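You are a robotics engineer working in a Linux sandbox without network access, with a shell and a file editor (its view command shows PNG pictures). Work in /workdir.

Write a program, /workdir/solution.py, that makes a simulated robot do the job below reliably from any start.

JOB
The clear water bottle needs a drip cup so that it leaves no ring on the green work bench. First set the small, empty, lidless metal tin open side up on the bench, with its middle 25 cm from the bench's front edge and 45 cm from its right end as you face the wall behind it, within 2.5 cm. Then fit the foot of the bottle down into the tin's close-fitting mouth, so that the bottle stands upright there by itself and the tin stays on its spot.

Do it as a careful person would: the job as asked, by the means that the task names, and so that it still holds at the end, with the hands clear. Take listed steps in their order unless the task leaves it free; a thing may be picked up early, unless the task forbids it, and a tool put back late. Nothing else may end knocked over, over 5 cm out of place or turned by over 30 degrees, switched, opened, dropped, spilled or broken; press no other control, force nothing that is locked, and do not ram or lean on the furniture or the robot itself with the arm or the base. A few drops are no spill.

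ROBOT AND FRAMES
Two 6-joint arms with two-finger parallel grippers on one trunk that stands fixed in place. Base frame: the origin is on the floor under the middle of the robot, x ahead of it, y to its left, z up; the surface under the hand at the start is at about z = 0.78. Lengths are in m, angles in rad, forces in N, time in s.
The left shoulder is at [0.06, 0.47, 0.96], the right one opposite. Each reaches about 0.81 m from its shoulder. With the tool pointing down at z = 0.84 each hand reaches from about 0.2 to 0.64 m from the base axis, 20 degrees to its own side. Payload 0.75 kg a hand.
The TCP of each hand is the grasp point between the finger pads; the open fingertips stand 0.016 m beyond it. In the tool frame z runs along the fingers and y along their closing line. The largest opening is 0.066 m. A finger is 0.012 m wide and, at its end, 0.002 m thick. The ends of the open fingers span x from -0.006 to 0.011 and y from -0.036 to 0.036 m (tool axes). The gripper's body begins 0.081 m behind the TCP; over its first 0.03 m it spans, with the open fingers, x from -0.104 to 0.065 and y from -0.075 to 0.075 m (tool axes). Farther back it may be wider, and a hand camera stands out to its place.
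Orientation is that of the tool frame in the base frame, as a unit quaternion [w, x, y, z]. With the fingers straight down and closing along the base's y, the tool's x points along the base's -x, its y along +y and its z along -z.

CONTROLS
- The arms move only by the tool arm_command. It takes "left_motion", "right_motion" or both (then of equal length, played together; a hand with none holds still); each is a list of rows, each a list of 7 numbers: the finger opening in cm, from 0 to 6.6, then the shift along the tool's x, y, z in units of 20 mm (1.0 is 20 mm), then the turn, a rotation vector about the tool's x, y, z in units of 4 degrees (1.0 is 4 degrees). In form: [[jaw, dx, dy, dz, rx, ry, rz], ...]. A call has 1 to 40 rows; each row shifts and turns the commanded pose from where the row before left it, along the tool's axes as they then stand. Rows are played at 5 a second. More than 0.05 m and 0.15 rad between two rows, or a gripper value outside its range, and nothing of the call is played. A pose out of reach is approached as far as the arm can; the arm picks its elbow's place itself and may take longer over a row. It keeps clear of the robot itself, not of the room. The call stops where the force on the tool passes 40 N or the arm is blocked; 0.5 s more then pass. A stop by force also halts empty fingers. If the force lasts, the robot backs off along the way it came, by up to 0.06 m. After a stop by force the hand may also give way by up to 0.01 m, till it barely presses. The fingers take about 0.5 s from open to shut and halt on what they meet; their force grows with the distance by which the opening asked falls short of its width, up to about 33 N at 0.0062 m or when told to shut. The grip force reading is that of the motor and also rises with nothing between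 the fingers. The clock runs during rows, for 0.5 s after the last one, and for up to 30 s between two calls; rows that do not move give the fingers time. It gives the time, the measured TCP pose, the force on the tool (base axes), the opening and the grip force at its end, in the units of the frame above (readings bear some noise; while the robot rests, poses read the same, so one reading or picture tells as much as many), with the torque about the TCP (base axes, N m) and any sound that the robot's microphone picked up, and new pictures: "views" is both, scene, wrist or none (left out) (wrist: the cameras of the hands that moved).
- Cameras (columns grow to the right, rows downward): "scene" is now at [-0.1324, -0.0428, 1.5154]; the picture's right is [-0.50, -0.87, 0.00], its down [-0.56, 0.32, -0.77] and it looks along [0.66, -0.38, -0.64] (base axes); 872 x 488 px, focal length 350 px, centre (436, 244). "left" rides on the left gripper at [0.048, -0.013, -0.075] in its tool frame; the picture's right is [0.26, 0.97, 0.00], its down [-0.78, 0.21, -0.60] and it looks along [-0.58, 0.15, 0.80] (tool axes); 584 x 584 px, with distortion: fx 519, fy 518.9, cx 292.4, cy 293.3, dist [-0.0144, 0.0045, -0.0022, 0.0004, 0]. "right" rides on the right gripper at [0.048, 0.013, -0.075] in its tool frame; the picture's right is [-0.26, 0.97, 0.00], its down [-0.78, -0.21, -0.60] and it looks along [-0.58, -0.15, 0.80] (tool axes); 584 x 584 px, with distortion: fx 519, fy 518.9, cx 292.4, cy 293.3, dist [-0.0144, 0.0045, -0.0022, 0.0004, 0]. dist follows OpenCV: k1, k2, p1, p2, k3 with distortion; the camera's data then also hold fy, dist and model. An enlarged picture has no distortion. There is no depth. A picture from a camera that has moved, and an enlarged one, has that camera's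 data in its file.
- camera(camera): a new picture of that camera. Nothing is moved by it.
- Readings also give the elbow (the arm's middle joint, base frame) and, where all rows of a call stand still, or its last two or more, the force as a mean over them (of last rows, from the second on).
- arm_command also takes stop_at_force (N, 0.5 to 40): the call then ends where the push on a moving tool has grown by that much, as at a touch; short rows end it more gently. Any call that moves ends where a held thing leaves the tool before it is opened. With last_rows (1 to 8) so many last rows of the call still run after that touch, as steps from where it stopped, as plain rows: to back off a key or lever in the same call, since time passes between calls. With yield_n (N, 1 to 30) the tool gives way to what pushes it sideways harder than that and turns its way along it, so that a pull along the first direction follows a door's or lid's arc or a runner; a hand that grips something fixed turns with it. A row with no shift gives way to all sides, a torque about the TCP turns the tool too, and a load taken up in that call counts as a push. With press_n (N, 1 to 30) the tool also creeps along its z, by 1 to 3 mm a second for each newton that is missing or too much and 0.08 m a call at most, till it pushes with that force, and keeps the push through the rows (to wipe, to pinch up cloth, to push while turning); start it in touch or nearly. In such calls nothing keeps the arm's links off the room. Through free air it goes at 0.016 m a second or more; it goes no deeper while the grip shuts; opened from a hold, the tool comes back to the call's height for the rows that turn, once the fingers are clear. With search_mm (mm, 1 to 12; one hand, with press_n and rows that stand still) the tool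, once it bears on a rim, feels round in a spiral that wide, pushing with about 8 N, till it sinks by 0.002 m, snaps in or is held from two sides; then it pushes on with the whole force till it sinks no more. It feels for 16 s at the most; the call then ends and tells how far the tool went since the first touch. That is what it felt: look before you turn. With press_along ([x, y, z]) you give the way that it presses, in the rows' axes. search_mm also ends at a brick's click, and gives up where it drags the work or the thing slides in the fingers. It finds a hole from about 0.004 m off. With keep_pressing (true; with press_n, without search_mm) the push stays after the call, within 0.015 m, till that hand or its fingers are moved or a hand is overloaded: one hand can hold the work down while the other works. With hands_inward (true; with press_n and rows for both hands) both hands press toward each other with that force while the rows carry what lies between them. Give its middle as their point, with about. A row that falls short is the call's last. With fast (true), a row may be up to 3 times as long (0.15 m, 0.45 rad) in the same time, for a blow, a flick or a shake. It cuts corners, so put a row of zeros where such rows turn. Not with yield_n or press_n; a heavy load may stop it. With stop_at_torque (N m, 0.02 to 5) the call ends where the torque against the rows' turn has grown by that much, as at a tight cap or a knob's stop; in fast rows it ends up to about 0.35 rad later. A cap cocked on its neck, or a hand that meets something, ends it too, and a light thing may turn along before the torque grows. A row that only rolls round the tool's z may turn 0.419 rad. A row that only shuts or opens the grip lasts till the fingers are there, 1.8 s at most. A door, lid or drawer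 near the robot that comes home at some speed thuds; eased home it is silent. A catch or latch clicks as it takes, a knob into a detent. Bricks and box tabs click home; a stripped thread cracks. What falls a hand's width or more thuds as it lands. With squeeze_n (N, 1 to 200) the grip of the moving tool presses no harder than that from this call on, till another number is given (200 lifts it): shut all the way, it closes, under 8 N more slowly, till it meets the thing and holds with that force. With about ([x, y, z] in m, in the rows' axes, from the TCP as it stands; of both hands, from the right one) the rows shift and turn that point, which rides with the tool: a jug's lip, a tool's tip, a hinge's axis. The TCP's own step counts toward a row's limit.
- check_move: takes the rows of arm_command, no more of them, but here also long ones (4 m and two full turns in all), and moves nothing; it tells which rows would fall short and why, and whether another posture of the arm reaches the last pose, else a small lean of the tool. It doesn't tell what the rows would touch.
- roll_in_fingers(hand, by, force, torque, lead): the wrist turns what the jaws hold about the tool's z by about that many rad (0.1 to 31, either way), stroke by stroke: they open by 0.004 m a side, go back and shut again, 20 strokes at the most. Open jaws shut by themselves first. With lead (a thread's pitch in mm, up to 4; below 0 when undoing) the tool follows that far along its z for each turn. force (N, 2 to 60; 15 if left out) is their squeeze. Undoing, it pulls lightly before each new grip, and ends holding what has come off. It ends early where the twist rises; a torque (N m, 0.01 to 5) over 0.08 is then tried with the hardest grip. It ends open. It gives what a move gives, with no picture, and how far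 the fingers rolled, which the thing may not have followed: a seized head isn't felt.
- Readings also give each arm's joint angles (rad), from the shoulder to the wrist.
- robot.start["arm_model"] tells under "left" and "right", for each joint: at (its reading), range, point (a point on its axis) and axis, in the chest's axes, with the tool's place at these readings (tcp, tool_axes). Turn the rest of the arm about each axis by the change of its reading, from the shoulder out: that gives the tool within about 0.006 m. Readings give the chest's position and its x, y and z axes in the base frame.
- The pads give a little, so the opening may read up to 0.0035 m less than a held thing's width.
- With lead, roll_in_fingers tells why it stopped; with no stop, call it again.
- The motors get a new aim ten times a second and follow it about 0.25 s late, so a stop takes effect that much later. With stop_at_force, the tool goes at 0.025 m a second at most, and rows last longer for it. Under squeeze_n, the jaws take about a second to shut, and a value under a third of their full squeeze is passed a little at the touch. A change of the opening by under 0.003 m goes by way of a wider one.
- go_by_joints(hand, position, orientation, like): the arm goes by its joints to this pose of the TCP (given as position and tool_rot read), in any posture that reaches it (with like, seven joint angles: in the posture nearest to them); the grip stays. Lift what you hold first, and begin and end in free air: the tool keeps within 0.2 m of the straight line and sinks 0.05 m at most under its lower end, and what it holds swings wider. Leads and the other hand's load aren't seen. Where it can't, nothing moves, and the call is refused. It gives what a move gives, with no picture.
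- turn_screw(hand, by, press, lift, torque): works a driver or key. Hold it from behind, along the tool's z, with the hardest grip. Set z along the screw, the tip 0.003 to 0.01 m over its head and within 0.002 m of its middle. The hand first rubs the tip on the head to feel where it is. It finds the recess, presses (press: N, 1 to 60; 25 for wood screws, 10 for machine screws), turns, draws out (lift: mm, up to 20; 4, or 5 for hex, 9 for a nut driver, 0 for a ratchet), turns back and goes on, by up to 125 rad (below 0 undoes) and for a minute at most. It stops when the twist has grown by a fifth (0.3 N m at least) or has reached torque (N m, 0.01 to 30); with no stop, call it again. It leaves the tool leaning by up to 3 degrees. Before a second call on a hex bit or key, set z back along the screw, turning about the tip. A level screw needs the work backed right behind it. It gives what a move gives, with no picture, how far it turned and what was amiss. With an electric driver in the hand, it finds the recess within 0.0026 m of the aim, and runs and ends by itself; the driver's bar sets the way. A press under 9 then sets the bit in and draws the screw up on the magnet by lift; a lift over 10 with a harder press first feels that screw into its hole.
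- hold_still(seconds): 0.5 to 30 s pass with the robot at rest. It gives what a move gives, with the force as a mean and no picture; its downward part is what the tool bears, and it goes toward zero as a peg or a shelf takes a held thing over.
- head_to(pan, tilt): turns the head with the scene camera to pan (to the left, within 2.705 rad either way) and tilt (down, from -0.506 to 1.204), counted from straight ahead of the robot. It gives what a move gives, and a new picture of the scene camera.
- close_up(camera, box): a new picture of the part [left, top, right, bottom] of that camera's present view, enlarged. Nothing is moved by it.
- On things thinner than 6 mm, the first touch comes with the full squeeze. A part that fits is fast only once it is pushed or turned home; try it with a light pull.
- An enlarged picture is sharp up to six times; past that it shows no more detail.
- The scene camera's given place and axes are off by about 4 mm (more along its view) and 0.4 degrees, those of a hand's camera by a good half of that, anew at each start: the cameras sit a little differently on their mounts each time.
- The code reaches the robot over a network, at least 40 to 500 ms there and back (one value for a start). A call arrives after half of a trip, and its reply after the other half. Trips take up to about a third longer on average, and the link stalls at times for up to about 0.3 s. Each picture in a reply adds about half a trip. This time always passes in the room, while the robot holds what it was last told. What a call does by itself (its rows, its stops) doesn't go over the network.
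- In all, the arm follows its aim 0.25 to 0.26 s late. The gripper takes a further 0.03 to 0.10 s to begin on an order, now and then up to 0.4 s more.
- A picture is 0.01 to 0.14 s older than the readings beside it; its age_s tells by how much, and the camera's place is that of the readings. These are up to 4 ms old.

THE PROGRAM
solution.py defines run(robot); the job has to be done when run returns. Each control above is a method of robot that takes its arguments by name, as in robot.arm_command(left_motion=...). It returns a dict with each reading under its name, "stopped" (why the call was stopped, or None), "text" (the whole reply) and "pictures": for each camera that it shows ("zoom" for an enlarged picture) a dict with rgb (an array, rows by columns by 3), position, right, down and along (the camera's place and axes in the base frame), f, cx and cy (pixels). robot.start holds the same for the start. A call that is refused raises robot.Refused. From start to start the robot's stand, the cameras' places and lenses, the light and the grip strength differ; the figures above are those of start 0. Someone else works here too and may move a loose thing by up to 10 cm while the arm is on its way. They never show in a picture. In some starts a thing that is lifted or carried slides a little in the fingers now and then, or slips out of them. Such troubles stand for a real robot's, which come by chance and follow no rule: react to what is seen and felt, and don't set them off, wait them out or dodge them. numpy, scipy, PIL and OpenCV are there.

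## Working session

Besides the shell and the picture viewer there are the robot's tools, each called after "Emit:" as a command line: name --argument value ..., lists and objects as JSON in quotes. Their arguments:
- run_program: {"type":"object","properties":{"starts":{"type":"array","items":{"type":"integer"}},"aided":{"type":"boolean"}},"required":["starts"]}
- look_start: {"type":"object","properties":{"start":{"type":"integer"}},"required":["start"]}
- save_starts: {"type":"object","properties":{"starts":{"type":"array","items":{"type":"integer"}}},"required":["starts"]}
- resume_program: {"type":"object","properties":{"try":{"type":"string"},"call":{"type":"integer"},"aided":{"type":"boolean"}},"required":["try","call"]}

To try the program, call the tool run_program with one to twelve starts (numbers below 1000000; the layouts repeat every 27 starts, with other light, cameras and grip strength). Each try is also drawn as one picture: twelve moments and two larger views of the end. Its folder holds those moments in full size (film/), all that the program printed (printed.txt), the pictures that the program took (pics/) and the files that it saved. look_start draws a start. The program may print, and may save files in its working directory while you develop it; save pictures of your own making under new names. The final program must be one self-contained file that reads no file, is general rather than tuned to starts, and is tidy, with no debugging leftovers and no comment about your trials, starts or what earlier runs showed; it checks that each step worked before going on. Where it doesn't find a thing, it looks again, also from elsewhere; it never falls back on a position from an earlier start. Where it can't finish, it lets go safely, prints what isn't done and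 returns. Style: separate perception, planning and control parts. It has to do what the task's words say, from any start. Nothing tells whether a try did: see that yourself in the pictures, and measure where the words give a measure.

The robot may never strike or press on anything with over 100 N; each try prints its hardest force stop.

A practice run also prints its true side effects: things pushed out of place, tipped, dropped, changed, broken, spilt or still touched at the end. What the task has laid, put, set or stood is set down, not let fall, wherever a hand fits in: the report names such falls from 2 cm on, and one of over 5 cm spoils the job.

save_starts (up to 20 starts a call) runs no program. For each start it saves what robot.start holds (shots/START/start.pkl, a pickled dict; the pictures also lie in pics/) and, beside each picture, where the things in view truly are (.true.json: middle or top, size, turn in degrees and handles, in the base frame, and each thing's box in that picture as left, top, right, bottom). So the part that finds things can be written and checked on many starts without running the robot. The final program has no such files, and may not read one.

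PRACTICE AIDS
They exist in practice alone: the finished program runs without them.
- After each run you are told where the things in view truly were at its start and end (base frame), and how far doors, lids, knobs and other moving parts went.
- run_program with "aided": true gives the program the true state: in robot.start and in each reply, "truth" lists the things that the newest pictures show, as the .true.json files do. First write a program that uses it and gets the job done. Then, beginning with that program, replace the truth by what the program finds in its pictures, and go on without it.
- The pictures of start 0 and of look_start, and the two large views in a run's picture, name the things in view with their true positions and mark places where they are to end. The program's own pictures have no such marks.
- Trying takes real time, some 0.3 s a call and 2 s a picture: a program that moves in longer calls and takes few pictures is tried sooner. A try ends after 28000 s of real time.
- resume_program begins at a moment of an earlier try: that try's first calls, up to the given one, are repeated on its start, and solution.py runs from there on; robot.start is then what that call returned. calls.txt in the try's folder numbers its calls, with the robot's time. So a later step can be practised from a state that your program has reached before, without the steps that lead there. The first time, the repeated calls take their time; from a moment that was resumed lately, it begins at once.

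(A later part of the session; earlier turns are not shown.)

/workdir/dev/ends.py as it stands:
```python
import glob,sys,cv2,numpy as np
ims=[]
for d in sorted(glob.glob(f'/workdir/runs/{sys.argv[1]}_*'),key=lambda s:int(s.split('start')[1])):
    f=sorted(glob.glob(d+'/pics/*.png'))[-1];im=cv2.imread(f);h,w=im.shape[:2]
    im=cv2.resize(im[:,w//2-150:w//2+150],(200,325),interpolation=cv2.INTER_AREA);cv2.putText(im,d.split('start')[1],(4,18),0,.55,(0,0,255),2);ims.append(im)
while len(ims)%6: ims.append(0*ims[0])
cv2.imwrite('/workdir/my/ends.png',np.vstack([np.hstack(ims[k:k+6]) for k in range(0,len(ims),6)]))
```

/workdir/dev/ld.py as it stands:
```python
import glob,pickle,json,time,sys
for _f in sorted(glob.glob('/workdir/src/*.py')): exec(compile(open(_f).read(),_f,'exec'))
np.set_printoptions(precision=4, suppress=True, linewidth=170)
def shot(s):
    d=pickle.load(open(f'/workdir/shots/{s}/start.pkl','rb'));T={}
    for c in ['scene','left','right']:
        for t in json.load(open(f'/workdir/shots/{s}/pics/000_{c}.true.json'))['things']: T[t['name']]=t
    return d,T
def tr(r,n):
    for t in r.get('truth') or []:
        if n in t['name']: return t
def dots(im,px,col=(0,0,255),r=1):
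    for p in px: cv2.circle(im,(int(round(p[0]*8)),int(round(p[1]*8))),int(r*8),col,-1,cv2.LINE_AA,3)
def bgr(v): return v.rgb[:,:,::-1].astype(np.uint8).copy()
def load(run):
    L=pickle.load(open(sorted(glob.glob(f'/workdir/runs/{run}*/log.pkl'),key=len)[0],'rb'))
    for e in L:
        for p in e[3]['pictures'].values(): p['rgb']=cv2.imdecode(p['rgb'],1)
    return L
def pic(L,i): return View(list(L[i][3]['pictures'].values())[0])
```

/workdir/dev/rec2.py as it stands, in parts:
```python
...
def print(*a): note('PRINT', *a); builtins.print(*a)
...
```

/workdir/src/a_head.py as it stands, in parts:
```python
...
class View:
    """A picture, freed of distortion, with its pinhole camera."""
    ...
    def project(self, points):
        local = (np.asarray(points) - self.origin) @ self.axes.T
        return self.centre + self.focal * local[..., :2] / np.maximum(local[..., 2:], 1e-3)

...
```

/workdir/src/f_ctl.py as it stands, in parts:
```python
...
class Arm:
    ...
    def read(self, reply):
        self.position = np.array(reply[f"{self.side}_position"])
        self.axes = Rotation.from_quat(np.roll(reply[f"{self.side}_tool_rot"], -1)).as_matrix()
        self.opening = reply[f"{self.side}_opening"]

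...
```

View /workdir/my/ends.png

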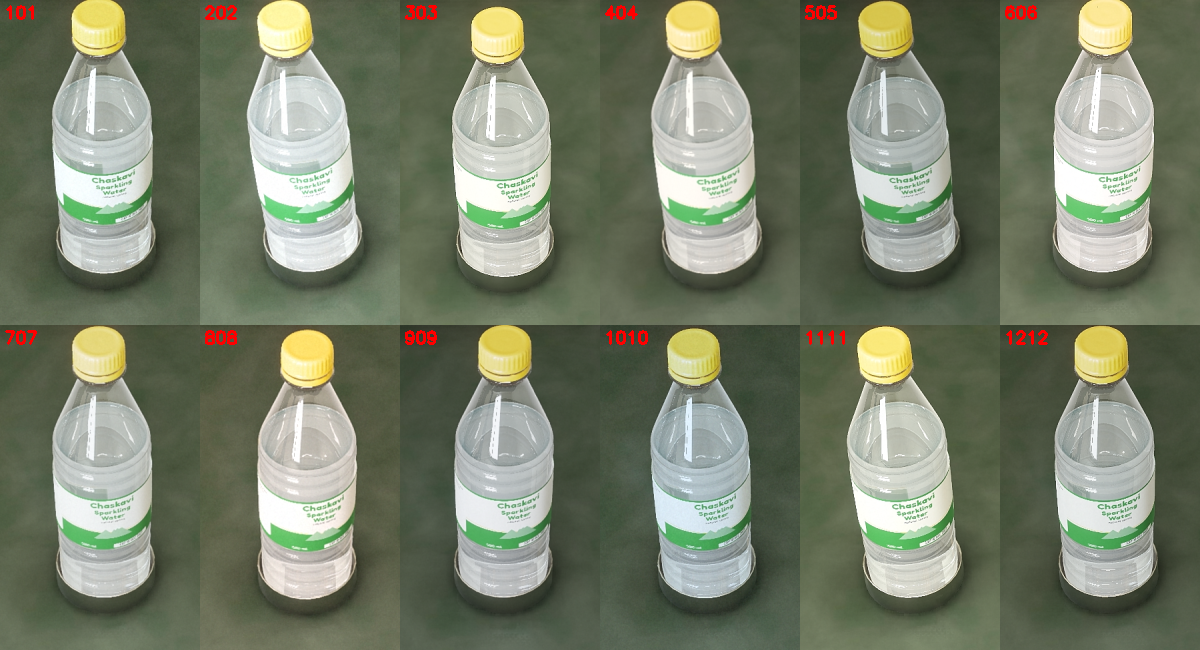

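Emit:
run_program --starts '[5003,17421,28934,46017,73552,120886,254109,390473,518260,677731,802194,951648]'

```text
start 5003: the program ran to its end; ended at 139 s after 95 calls; force stops 0; side effects: none; picture: runs/047_start5003/film.png
truly, at the start (base frame, m): used-up polish tin middle [0.45, 0.13, 0.789], turned -90.0 degrees; green work bench top [0.49, 0.37, 0.78], turned -90.0 degrees; water bottle middle [0.53, -0.15, 0.886], turned -90.0 degrees; lid middle [0.53, -0.15, 0.99], turned -90.0 degrees; sole brush middle [0.55, -0.33, 0.797], turned -70.0 degrees; right bench drawer middle [0.406, -0.137, 0.662], slid to 0.0 (shut 0.0, open 0.33); left small cupboard door middle [0.774, 0.209, 1.002], turned to 0.0 degrees (shut 0.0, open 112.0); right small cupboard door middle [0.774, -0.069, 1.002], turned to 0.0 degrees (shut 0.0, open 112.0); middle bench drawer middle [0.406, 0.37, 0.662], slid to 0.0 (shut 0.0, open 0.33)
truly, at the end (base frame, m): used-up polish tin middle [0.467, -0.029, 0.789], turned -102.0 degrees; green work bench top [0.49, 0.37, 0.78], turned -90.0 degrees; water bottle middle [0.467, -0.029, 0.89], turned -78.0 degrees
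truly, parts that move: right bench drawer slides from 0 (shut) to 330 (open) mm: 0 at the start, 0 to 0 on the way, 0 at the end; left small cupboard door turns from 0 (shut) to 112 (open) degrees: 0 at the start, 0 to 0 on the way, 0 at the end; right small cupboard door turns from 0 (shut) to 112 (open) degrees: 0 at the start, 0 to 0 on the way, 0 at the end; middle bench drawer slides from 0 (shut) to 330 (open) mm: 0 at the start, 0 to 0 on the way, 0 at the end
The bottle's foot is 14 mm deep in the tin.
Done: the bottle stands in the tin, 24.3 cm from the front edge and 44.9 cm from the right end.

start 17421: the program ran to its end; ended at 188 s after 98 calls; force stops 0; side effects: none; picture: runs/047_start17421/film.png
truly, at the start (base frame, m): used-up polish tin middle [0.45, 0.08, 0.789], turned -90.0 degrees; green work bench top [0.49, 0.32, 0.78], turned -90.0 degrees; water bottle middle [0.53, -0.2, 0.886], turned -90.0 degrees; lid middle [0.53, -0.2, 0.99], turned -90.0 degrees; sole brush middle [0.55, -0.38, 0.797], turned -70.0 degrees; right bench drawer middle [0.406, -0.187, 0.662], slid to 0.0 (shut 0.0, open 0.33); right small cupboard door middle [0.774, -0.119, 1.002], turned to 0.0 degrees (shut 0.0, open 112.0); middle bench drawer middle [0.406, 0.32, 0.662], slid to 0.0 (shut 0.0, open 0.33); left small cupboard door middle [0.774, 0.159, 1.002], turned to 0.0 degrees (shut 0.0, open 112.0)
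truly, at the end (base frame, m): used-up polish tin middle [0.454, -0.075, 0.789], turned -113.0 degrees; green work bench top [0.49, 0.32, 0.78], turned -90.0 degrees; water bottle middle [0.454, -0.076, 0.891], turned -78.0 degrees
truly, parts that move: right bench drawer slides from 0 (shut) to 330 (open) mm: 0 at the start, 0 to 0 on the way, 0 at the end; right small cupboard door turns from 0 (shut) to 112 (open) degrees: 0 at the start, 0 to 0 on the way, 0 at the end; middle bench drawer slides from 0 (shut) to 330 (open) mm: 0 at the start, 0 to 0 on the way, 0 at the end; left small cupboard door turns from 0 (shut) to 112 (open) degrees: 0 at the start, 0 to 0 on the way, 0 at the end
Looking again: the tin is not where it was.
The bottle's foot is 13 mm deep in the tin.
Done: the bottle stands in the tin, 23.0 cm from the front edge and 45.1 cm from the right end.

start 28934: the program ran to its end; ended at 143 s after 88 calls; force stops 0; side effects: none; picture: runs/047_start28934/film.png
truly, at the start (base frame, m): used-up polish tin middle [0.45, 0.13, 0.789], turned -90.0 degrees; green work bench top [0.49, 0.37, 0.78], turned -90.0 degrees; water bottle middle [0.53, -0.15, 0.886], turned -90.0 degrees; lid middle [0.53, -0.15, 0.99], turned -90.0 degrees; sole brush middle [0.55, -0.33, 0.797], turned -70.0 degrees; right bench drawer middle [0.406, -0.137, 0.662], slid to 0.0 (shut 0.0, open 0.33); middle bench drawer middle [0.406, 0.37, 0.662], slid to 0.0 (shut 0.0, open 0.33); right small cupboard door middle [0.774, -0.069, 1.002], turned to 0.0 degrees (shut 0.0, open 112.0)
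truly, at the end (base frame, m): used-up polish tin middle [0.456, -0.03, 0.789], turned -91.0 degrees; green work bench top [0.49, 0.37, 0.78], turned -90.0 degrees; water bottle middle [0.456, -0.03, 0.89], turned -75.0 degrees
truly, parts that move: right bench drawer slides from 0 (shut) to 330 (open) mm: 0 at the start, 0 to 0 on the way, 0 at the end; middle bench drawer slides from 0 (shut) to 330 (open) mm: 0 at the start, 0 to 0 on the way, 0 at the end; right small cupboard door turns from 0 (shut) to 112 (open) degrees: 0 at the start, 0 to 0 on the way, 0 at the end; left small cupboard door turns from 0 (shut) to 112 (open) degrees: 0 at the start, 0 to 0 on the way, 0 at the end
The bottle's foot is 14 mm deep in the tin.
Done: the bottle stands in the tin, 23.2 cm from the front edge and 44.9 cm from the right end.

start 46017: the program ran to its end; ended at 166 s after 96 calls; force stops 0; side effects: none; picture: runs/047_start46017/film.png
truly, at the start (base frame, m): used-up polish tin middle [0.45, 0.08, 0.789], turned -90.0 degrees; green work bench top [0.49, 0.32, 0.78], turned -90.0 degrees; water bottle middle [0.53, -0.2, 0.886], turned -90.0 degrees; lid middle [0.53, -0.2, 0.99], turned -90.0 degrees; sole brush middle [0.55, -0.38, 0.797], turned -70.0 degrees; right bench drawer middle [0.406, -0.187, 0.662], slid to 0.0 (shut 0.0, open 0.33); middle bench drawer middle [0.406, 0.32, 0.662], slid to 0.0 (shut 0.0, open 0.33); right small cupboard door middle [0.774, -0.119, 1.002], turned to 0.0 degrees (shut 0.0, open 112.0); left small cupboard door middle [0.774, 0.159, 1.002], turned to 0.0 degrees (shut 0.0, open 112.0)
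truly, at the end (base frame, m): used-up polish tin middle [0.468, -0.066, 0.789], turned -105.0 degrees; green work bench top [0.49, 0.32, 0.78], turned -90.0 degrees; water bottle middle [0.468, -0.067, 0.891], turned -78.0 degrees
truly, parts that move: right bench drawer slides from 0 (shut) to 330 (open) mm: 0 at the start, 0 to 0 on the way, 0 at the end; middle bench drawer slides from 0 (shut) to 330 (open) mm: 0 at the start, 0 to 0 on the way, 0 at the end; right small cupboard door turns from 0 (shut) to 112 (open) degrees: 0 at the start, 0 to 0 on the way, 0 at the end; left small cupboard door turns from 0 (shut) to 112 (open) degrees: 0 at the start, 0 to 0 on the way, 0 at the end
The bottle's foot is 13 mm deep in the tin.
Done: the bottle stands in the tin, 24.4 cm from the front edge and 46.3 cm from the right end.

start 73552: the program ran to its end; ended at 132 s after 90 calls; force stops 0; side effects: none; picture: runs/047_start73552/film.png
truly, at the start (base frame, m): used-up polish tin middle [0.45, 0.18, 0.789], turned -90.0 degrees; green work bench top [0.49, 0.42, 0.78], turned -90.0 degrees; water bottle middle [0.53, -0.1, 0.886], turned -90.0 degrees; lid middle [0.53, -0.1, 0.99], turned -90.0 degrees; left small cupboard door middle [0.774, 0.259, 1.002], turned to 0.0 degrees (shut 0.0, open 112.0); middle bench drawer middle [0.406, 0.42, 0.662], slid to 0.0 (shut 0.0, open 0.33); sole brush middle [0.55, -0.28, 0.797], turned -70.0 degrees; right bench drawer middle [0.406, -0.087, 0.662], slid to 0.0 (shut 0.0, open 0.33)
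truly, at the end (base frame, m): used-up polish tin middle [0.464, 0.016, 0.789], turned -100.0 degrees; green work bench top [0.49, 0.42, 0.78], turned -90.0 degrees; water bottle middle [0.464, 0.016, 0.89], turned -79.0 degrees
truly, parts that move: left small cupboard door turns from 0 (shut) to 112 (open) degrees: 0 at the start, 0 to 0 on the way, 0 at the end; middle bench drawer slides from 0 (shut) to 330 (open) mm: 0 at the start, 0 to 0 on the way, 0 at the end; right bench drawer slides from 0 (shut) to 330 (open) mm: 0 at the start, 0 to 0 on the way, 0 at the end; right small cupboard door turns from 0 (shut) to 112 (open) degrees: 0 at the start, 0 to 0 on the way, 0 at the end
The bottle's foot is 14 mm deep in the tin.
Done: the bottle stands in the tin, 24.0 cm from the front edge and 44.4 cm from the right end.

start 120886: the program ran to its end; ended at 133 s after 89 calls; force stops 0; side effects: none; picture: runs/047_start120886/film.png
truly, at the start (base frame, m): used-up polish tin middle [0.45, 0.18, 0.789], turned -90.0 degrees; green work bench top [0.49, 0.42, 0.78], turned -90.0 degrees; water bottle middle [0.53, -0.1, 0.886], turned -90.0 degrees; lid middle [0.53, -0.1, 0.99], turned -90.0 degrees; sole brush middle [0.55, -0.28, 0.797], turned -70.0 degrees; right bench drawer middle [0.406, -0.087, 0.662], slid to 0.0 (shut 0.0, open 0.33); left small cupboard door middle [0.774, 0.259, 1.002], turned to 0.0 degrees (shut 0.0, open 112.0); right small cupboard door middle [0.774, -0.019, 1.002], turned to 0.0 degrees (shut 0.0, open 112.0)
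truly, at the end (base frame, m): used-up polish tin middle [0.468, 0.023, 0.789], turned -117.0 degrees; green work bench top [0.49, 0.42, 0.78], turned -90.0 degrees; water bottle middle [0.466, 0.022, 0.891], turned -77.0 degrees
truly, parts that move: right bench drawer slides from 0 (shut) to 330 (open) mm: 0 at the start, 0 to 0 on the way, 0 at the end; left small cupboard door turns from 0 (shut) to 112 (open) degrees: 0 at the start, 0 to 0 on the way, 0 at the end; right small cupboard door turns from 0 (shut) to 112 (open) degrees: 0 at the start, 0 to 0 on the way, 0 at the end; middle bench drawer slides from 0 (shut) to 330 (open) mm: 0 at the start, 0 to 0 on the way, 0 at the end
The bottle's foot is 13 mm deep in the tin.
Done: the bottle stands in the tin, 24.4 cm from the front edge and 44.9 cm from the right end.

start 254109: the program ran to its end; ended at 194 s after 112 calls; force stops 0; side effects: none; picture: runs/047_start254109/film.png
truly, at the start (base frame, m): used-up polish tin middle [0.45, 0.08, 0.789], turned -90.0 degrees; green work bench top [0.49, 0.32, 0.78], turned -90.0 degrees; water bottle middle [0.53, -0.2, 0.886], turned -90.0 degrees; lid middle [0.53, -0.2, 0.99], turned -90.0 degrees; right bench drawer middle [0.406, -0.187, 0.662], slid to 0.0 (shut 0.0, open 0.33); sole brush middle [0.55, -0.38, 0.797], turned -70.0 degrees; middle bench drawer middle [0.406, 0.32, 0.662], slid to 0.0 (shut 0.0, open 0.33); left small cupboard door middle [0.774, 0.159, 1.002], turned to 0.0 degrees (shut 0.0, open 112.0)
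truly, at the end (base frame, m): used-up polish tin middle [0.463, -0.075, 0.789], turned -108.0 degrees; green work bench top [0.49, 0.32, 0.78], turned -90.0 degrees; water bottle middle [0.462, -0.075, 0.891], turned -77.0 degrees
truly, parts that move: right bench drawer slides from 0 (shut) to 330 (open) mm: 0 at the start, 0 to 0 on the way, 0 at the end; middle bench drawer slides from 0 (shut) to 330 (open) mm: 0 at the start, 0 to 0 on the way, 0 at the end; left small cupboard door turns from 0 (shut) to 112 (open) degrees: 0 at the start, 0 to 0 on the way, 0 at the end; right small cupboard door turns from 0 (shut) to 112 (open) degrees: 0 at the start, 0 to 0 on the way, 0 at the end
The bottle's foot is 14 mm deep in the tin.
Done: the bottle stands in the tin, 23.9 cm from the front edge and 45.2 cm from the right end.

start 390473: the program ran to its end; ended at 146 s after 91 calls; force stops 0; side effects: none; picture: runs/047_start390473/film.png
truly, at the start (base frame, m): used-up polish tin middle [0.45, 0.13, 0.789], turned -90.0 degrees; green work bench top [0.49, 0.37, 0.78], turned -90.0 degrees; water bottle middle [0.53, -0.15, 0.886], turned -90.0 degrees; lid middle [0.53, -0.15, 0.99], turned -90.0 degrees; right bench drawer middle [0.406, -0.137, 0.662], slid to 0.0 (shut 0.0, open 0.33); middle bench drawer middle [0.406, 0.37, 0.662], slid to 0.0 (shut 0.0, open 0.33)
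truly, at the end (base frame, m): used-up polish tin middle [0.46, -0.037, 0.789], turned -121.0 degrees; green work bench top [0.49, 0.37, 0.78], turned -90.0 degrees; water bottle middle [0.46, -0.037, 0.89], turned -77.0 degrees
truly, parts that move: right bench drawer slides from 0 (shut) to 330 (open) mm: 0 at the start, 0 to 0 on the way, 0 at the end; middle bench drawer slides from 0 (shut) to 330 (open) mm: 0 at the start, 0 to 0 on the way, 0 at the end; left small cupboard door turns from 0 (shut) to 112 (open) degrees: 0 at the start, 0 to 0 on the way, 0 at the end; right small cupboard door turns from 0 (shut) to 112 (open) degrees: 0 at the start, 0 to 0 on the way, 0 at the end
The bottle's foot is 14 mm deep in the tin.
Done: the bottle stands in the tin, 23.6 cm from the front edge and 44.3 cm from the right end.

start 518260: the program ran to its end; ended at 156 s after 90 calls; force stops 0; side effects: none; picture: runs/047_start518260/film.png
truly, at the start (base frame, m): used-up polish tin middle [0.45, 0.13, 0.789], turned -90.0 degrees; green work bench top [0.49, 0.37, 0.78], turned -90.0 degrees; water bottle middle [0.53, -0.15, 0.886], turned -90.0 degrees; lid middle [0.53, -0.15, 0.99], turned -90.0 degrees; middle bench drawer middle [0.406, 0.37, 0.662], slid to 0.0 (shut 0.0, open 0.33); right bench drawer middle [0.406, -0.137, 0.662], slid to 0.0 (shut 0.0, open 0.33); left small cupboard door middle [0.774, 0.209, 1.002], turned to 0.0 degrees (shut 0.0, open 112.0)
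truly, at the end (base frame, m): used-up polish tin middle [0.471, -0.03, 0.789], turned -100.0 degrees; green work bench top [0.49, 0.37, 0.78], turned -90.0 degrees; water bottle middle [0.471, -0.03, 0.89], turned -78.0 degrees
truly, parts that move: middle bench drawer slides from 0 (shut) to 330 (open) mm: 0 at the start, 0 to 0 on the way, 0 at the end; right bench drawer slides from 0 (shut) to 330 (open) mm: 0 at the start, 0 to 0 on the way, 0 at the end; left small cupboard door turns from 0 (shut) to 112 (open) degrees: 0 at the start, 0 to 0 on the way, 0 at the end; right small cupboard door turns from 0 (shut) to 112 (open) degrees: 0 at the start, 0 to 0 on the way, 0 at the end
The bottle's foot is 13 mm deep in the tin.
Done: the bottle stands in the tin, 24.7 cm from the front edge and 44.9 cm from the right end.

start 677731: the program ran to its end; ended at 151 s after 98 calls; force stops 0; side effects: none; picture: runs/047_start677731/film.png
truly, at the start (base frame, m): used-up polish tin middle [0.45, 0.18, 0.789], turned -90.0 degrees; green work bench top [0.49, 0.42, 0.78], turned -90.0 degrees; water bottle middle [0.53, -0.1, 0.886], turned -90.0 degrees; lid middle [0.53, -0.1, 0.99], turned -90.0 degrees; left small cupboard door middle [0.774, 0.259, 1.002], turned to 0.0 degrees (shut 0.0, open 112.0); middle bench drawer middle [0.406, 0.42, 0.662], slid to 0.0 (shut 0.0, open 0.33); sole brush middle [0.55, -0.28, 0.797], turned -70.0 degrees; right bench drawer middle [0.406, -0.087, 0.662], slid to 0.0 (shut 0.0, open 0.33)
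truly, at the end (base frame, m): used-up polish tin middle [0.463, 0.018, 0.789], turned -100.0 degrees; green work bench top [0.49, 0.42, 0.78], turned -90.0 degrees; water bottle middle [0.463, 0.018, 0.89], turned -76.0 degrees
truly, parts that move: left small cupboard door turns from 0 (shut) to 112 (open) degrees: 0 at the start, 0 to 0 on the way, 0 at the end; middle bench drawer slides from 0 (shut) to 330 (open) mm: 0 at the start, 0 to 0 on the way, 0 at the end; right bench drawer slides from 0 (shut) to 330 (open) mm: 0 at the start, 0 to 0 on the way, 0 at the end; right small cupboard door turns from 0 (shut) to 112 (open) degrees: 0 at the start, 0 to 0 on the way, 0 at the end
The bottle's foot is 14 mm deep in the tin.
Done: the bottle stands in the tin, 24.0 cm from the front edge and 44.6 cm from the right end.

start 802194: the program ran to its end; ended at 144 s after 96 calls; force stops 0; side effects: none; picture: runs/047_start802194/film.png
truly, at the start (base frame, m): used-up polish tin middle [0.45, 0.13, 0.789], turned -90.0 degrees; green work bench top [0.49, 0.37, 0.78], turned -90.0 degrees; water bottle middle [0.53, -0.15, 0.886], turned -90.0 degrees; lid middle [0.53, -0.15, 0.99], turned -90.0 degrees; right bench drawer middle [0.406, -0.137, 0.662], slid to 0.0 (shut 0.0, open 0.33); sole brush middle [0.55, -0.33, 0.797], turned -70.0 degrees; middle bench drawer middle [0.406, 0.37, 0.662], slid to 0.0 (shut 0.0, open 0.33); right small cupboard door middle [0.774, -0.069, 1.002], turned to 0.0 degrees (shut 0.0, open 112.0)
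truly, at the end (base frame, m): used-up polish tin middle [0.472, -0.025, 0.789], turned -108.0 degrees; green work bench top [0.49, 0.37, 0.78], turned -90.0 degrees; water bottle middle [0.472, -0.025, 0.89], turned -77.0 degrees
truly, parts that move: right bench drawer slides from 0 (shut) to 330 (open) mm: 0 at the start, 0 to 0 on the way, 0 at the end; middle bench drawer slides from 0 (shut) to 330 (open) mm: 0 at the start, 0 to 0 on the way, 0 at the end; right small cupboard door turns from 0 (shut) to 112 (open) degrees: 0 at the start, 0 to 0 on the way, 0 at the end; left small cupboard door turns from 0 (shut) to 112 (open) degrees: 0 at the start, 0 to 0 on the way, 0 at the end
The bottle's foot is 14 mm deep in the tin.
Done: the bottle stands in the tin, 24.8 cm from the front edge and 45.3 cm from the right end.

start 951648: the program ran to its end; ended at 124 s after 86 calls; force stops 0; side effects: none; picture: runs/047_start951648/film.png
truly, at the start (base frame, m): used-up polish tin middle [0.45, 0.08, 0.789], turned -90.0 degrees; green work bench top [0.49, 0.32, 0.78], turned -90.0 degrees; water bottle middle [0.53, -0.2, 0.886], turned -90.0 degrees; lid middle [0.53, -0.2, 0.99], turned -90.0 degrees; middle bench drawer middle [0.406, 0.32, 0.662], slid to 0.0 (shut 0.0, open 0.33); sole brush middle [0.55, -0.38, 0.797], turned -70.0 degrees
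truly, at the end (base frame, m): used-up polish tin middle [0.463, -0.081, 0.789], turned -100.0 degrees; green work bench top [0.49, 0.32, 0.78], turned -90.0 degrees; water bottle middle [0.463, -0.081, 0.89], turned -76.0 degrees
truly, parts that move: middle bench drawer slides from 0 (shut) to 330 (open) mm: 0 at the start, 0 to 0 on the way, 0 at the end; left small cupboard door turns from 0 (shut) to 112 (open) degrees: 0 at the start, 0 to 0 on the way, 0 at the end; right small cupboard door turns from 0 (shut) to 112 (open) degrees: 0 at the start, 0 to 0 on the way, 0 at the end; right bench drawer slides from 0 (shut) to 330 (open) mm: 0 at the start, 0 to 0 on the way, 0 at the end
The bottle's foot is 14 mm deep in the tin.
Done: the bottle stands in the tin, 23.9 cm from the front edge and 44.8 cm from the right end.
```

```bash
cd /workdir && python3 dev/ends.py 047 && python3 - <<'E'
import json,glob,cv2,numpy as np
for s in (3,5,4):
    b=[t for t in json.load(open(f'shots/{s}/pics/000_scene.true.json'))['things'] if 'work bench' in t['name']][0]
    print({k:v for k,v in b.items() if k in('top','centre','size')})
ends={-.08:[(464,-81),(462,-79),(471,-78),(454,-75),(468,-66),(463,-75),(463,-81)],-.03:[(460,-28),(463,-28),(465,-30),(457,-27),(466,-25),(464,-28),(467,-29),(456,-30),(460,-37),(471,-30),(472,-25)],.02:[(471,23),(472,22),(462,22),(464,16),(468,23),(463,18)]}
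e=[np.hypot(x-470,y-1e3*g) for g,v in ends.items() for x,y in v];print(len(e),'median',np.median(e).round(1),'max',max(e).round(1))
ims=[cv2.resize(cv2.imread(sorted(glob.glob(d+'/pics/*right.png'))[-1]),(100,100),interpolation=cv2.INTER_AREA) for d in sorted(glob.glob('runs/04[67]_*'))]
cv2.imwrite('my/ends2.png',np.vstack([cv2.imread('my/ends.png'),np.hstack(ims[:12]),np.hstack(ims[12:])]))
E
cmp solution.py runs/047_start5003/solution.py && echo same file
```

```text
{'top': [0.49, 0.32, 0.78], 'size': [1.66, 0.51]}
{'top': [0.49, 0.37, 0.78], 'size': [1.66, 0.51]}
{'top': [0.49, 0.42, 0.78], 'size': [1.66, 0.51]}
24 median 7.1 max 16.8
same file
```

View /workdir/my/ends2.png

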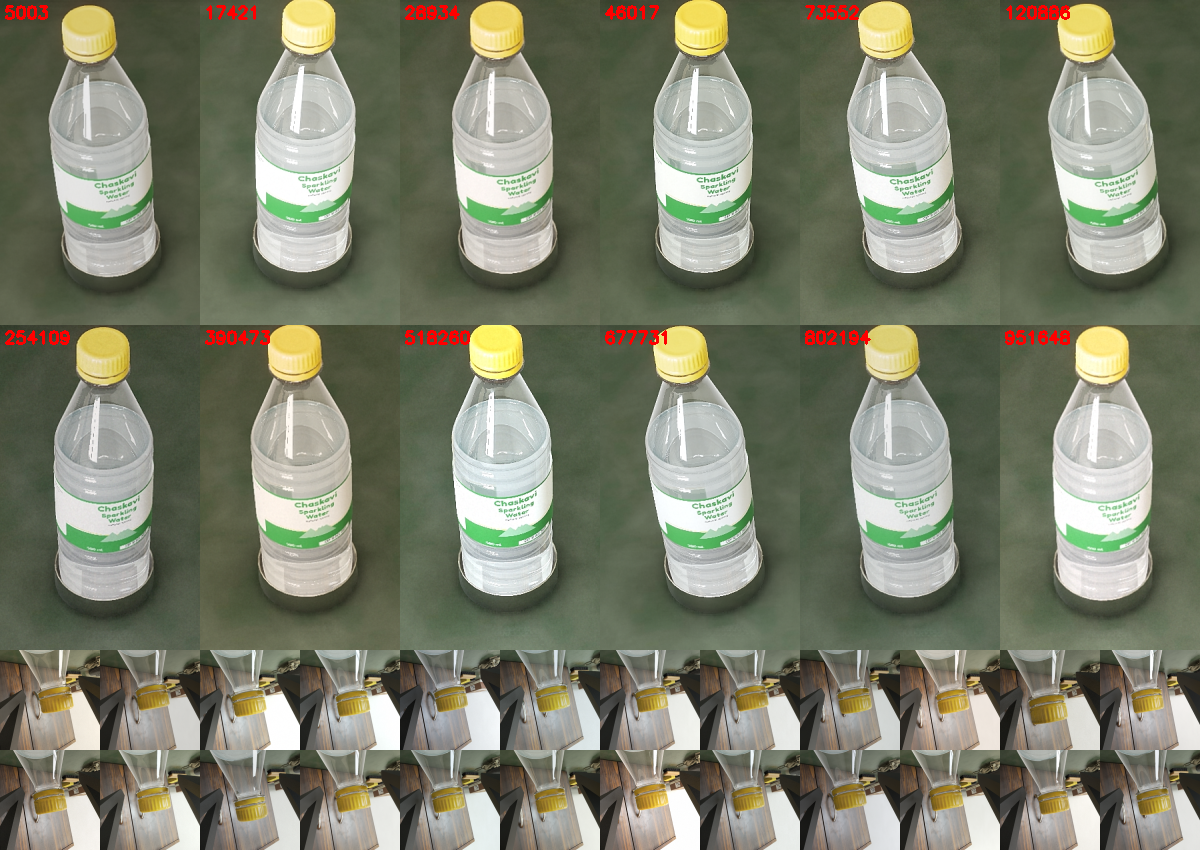

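```bash
cd /workdir && python3 - <<'E'
exec(open('/workdir/dev/ld.py').read())
d,T=shot(3);v=View(d['pictures']['scene']);im=cv2.resize(bgr(v),None,fx=3,fy=3,interpolation=cv2.INTER_CUBIC)
for (x,y),c in (((.22,-.53),(0,0,255)),((.235,-.51),(255,255,0))):
    P=np.vstack([np.linspace([x,y,.78],[x,y+.3,.78],16),np.linspace([x,y,.78],[x+.3,y,.78],16)]);dots(im,(v.project(P)+.5)*3-.5,c,2)
cx,cy=((v.project(np.array([.28,-.45,.78]))+.5)*3).astype(int);a=cv2.resize(im[max(cy-200,0):cy+200,cx-250:cx+250],(500,400))
g=cv2.imread('start0/pics/000_scene.png');v0=View(shot(0)[0]['pictures']['scene']);cx,cy=v0.project(np.array([.47,-.08,.78])).astype(int)
b=cv2.resize(g[cy-90:cy+90,cx-30:cx+285],(700,400),interpolation=cv2.INTER_CUBIC)
row=[]
for r in sorted(glob.glob('runs/04[67]_*')):
    f=sorted(glob.glob(r+'/pics/*right.png'));f=[x for x in f if '/000_' not in x]
    if len(f)!=4: print(r,[x.split('/')[-1] for x in f]);row+=[cv2.resize(cv2.imread(x),(240,240),interpolation=cv2.INTER_AREA) for x in f[3:]]
row=(row+[0*row[0]]*5)[:5]
cv2.imwrite('my/chk.png',np.vstack([np.hstack([a,b]),np.hstack(row)]))
E
```

```text
Traceback (most recent call last):
  File "<stdin>", line 12, in <module>
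IndexError: list index out of range
```

View /workdir/my/chk.png

```text
The path /workdir/my/chk.png does not exist. Please provide a valid path.
```

```bash
cd /workdir && python3 - <<'E'
exec(open('/workdir/dev/ld.py').read())
d,T=shot(3);v=View(d['pictures']['scene']);im=cv2.resize(bgr(v),None,fx=3,fy=3,interpolation=cv2.INTER_CUBIC)
for (x,y),c in (((.22,-.53),(0,0,255)),((.235,-.51),(255,255,0))):
    P=np.vstack([np.linspace([x,y,.78],[x,y+.3,.78],16),np.linspace([x,y,.78],[x+.3,y,.78],16)]);dots(im,(v.project(P)+.5)*3-.5,c,2)
cx,cy=((v.project(np.array([.28,-.45,.78]))+.5)*3).astype(int);a=cv2.resize(im[max(cy-200,0):cy+200,cx-250:cx+250],(500,400))
g=cv2.imread('start0/pics/000_scene.png');v0=View(shot(0)[0]['pictures']['scene']);cx,cy=v0.project(np.array([.47,-.08,.78])).astype(int)
b=cv2.resize(g[cy-90:cy+90,cx-30:cx+285],(700,400),interpolation=cv2.INTER_CUBIC)
cv2.imwrite('my/chk.png',np.hstack([a,b]))
for r in ('046_start808','047_start254109','047_start951648'): print(r,' '.join(x.split('/')[-1][:5].replace('_','') for x in sorted(glob.glob(f'runs/{r}/pics/*.png'))[-17:]))
E
grep -l "Looking again" runs/04[67]_*/printed.txt | wc -l
```

```text
046_start808 075z 076l 079z 080l 085l 087l 104z 105l 109l 111l 125z 126l 128r 133z 134l 138z 139z
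047_start254109 068z 069l 072z 073l 078l 080l 101z 102l 106l 108l 123z 124l 126r 131z 132l 136z 137z
047_start951648 057z 058l 061z 062l 064z 065l 067z 068l 072l 074l 088z 089l 092r 097z 098l 103z 104z
5
```

View /workdir/my/chk.png

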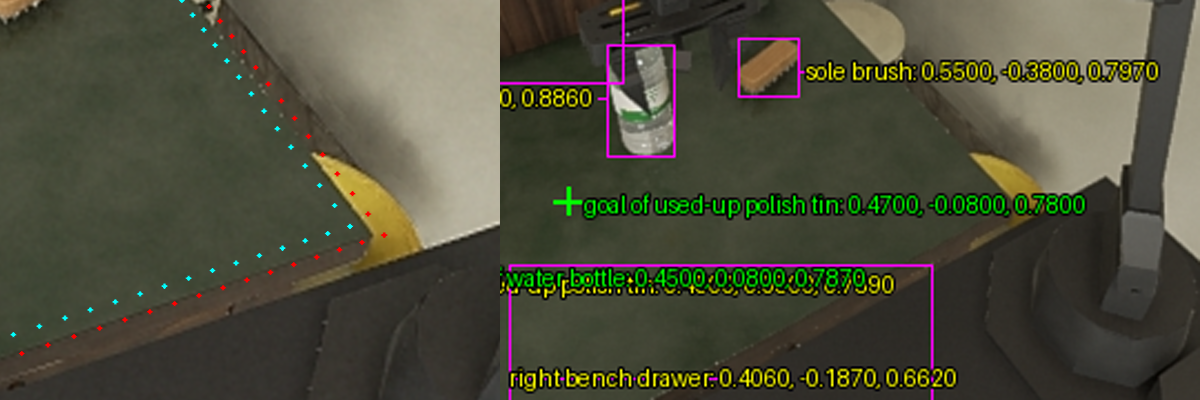

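```bash
cd /workdir && python3 - <<'E'
import glob
print({r.split('start')[1]:''.join(x.split('_')[-1][0] for x in sorted(glob.glob(r+'/pics/*.png'))).split('rrr')[-1].count('lll') for r in sorted(glob.glob('runs/04[67]_*'))})
E
cmp solution.py keep/v4.py && wc -l solution.py
```

```text
{'101': 1, '1010': 1, '1111': 1, '1212': 1, '202': 1, '303': 1, '404': 1, '505': 1, '606': 1, '707': 1, '808': 2, '909': 1, '120886': 1, '17421': 1, '254109': 2, '28934': 1, '390473': 1, '46017': 1, '5003': 1, '518260': 1, '677731': 1, '73552': 1, '802194': 1, '951648': 1}
1334 solution.py
```

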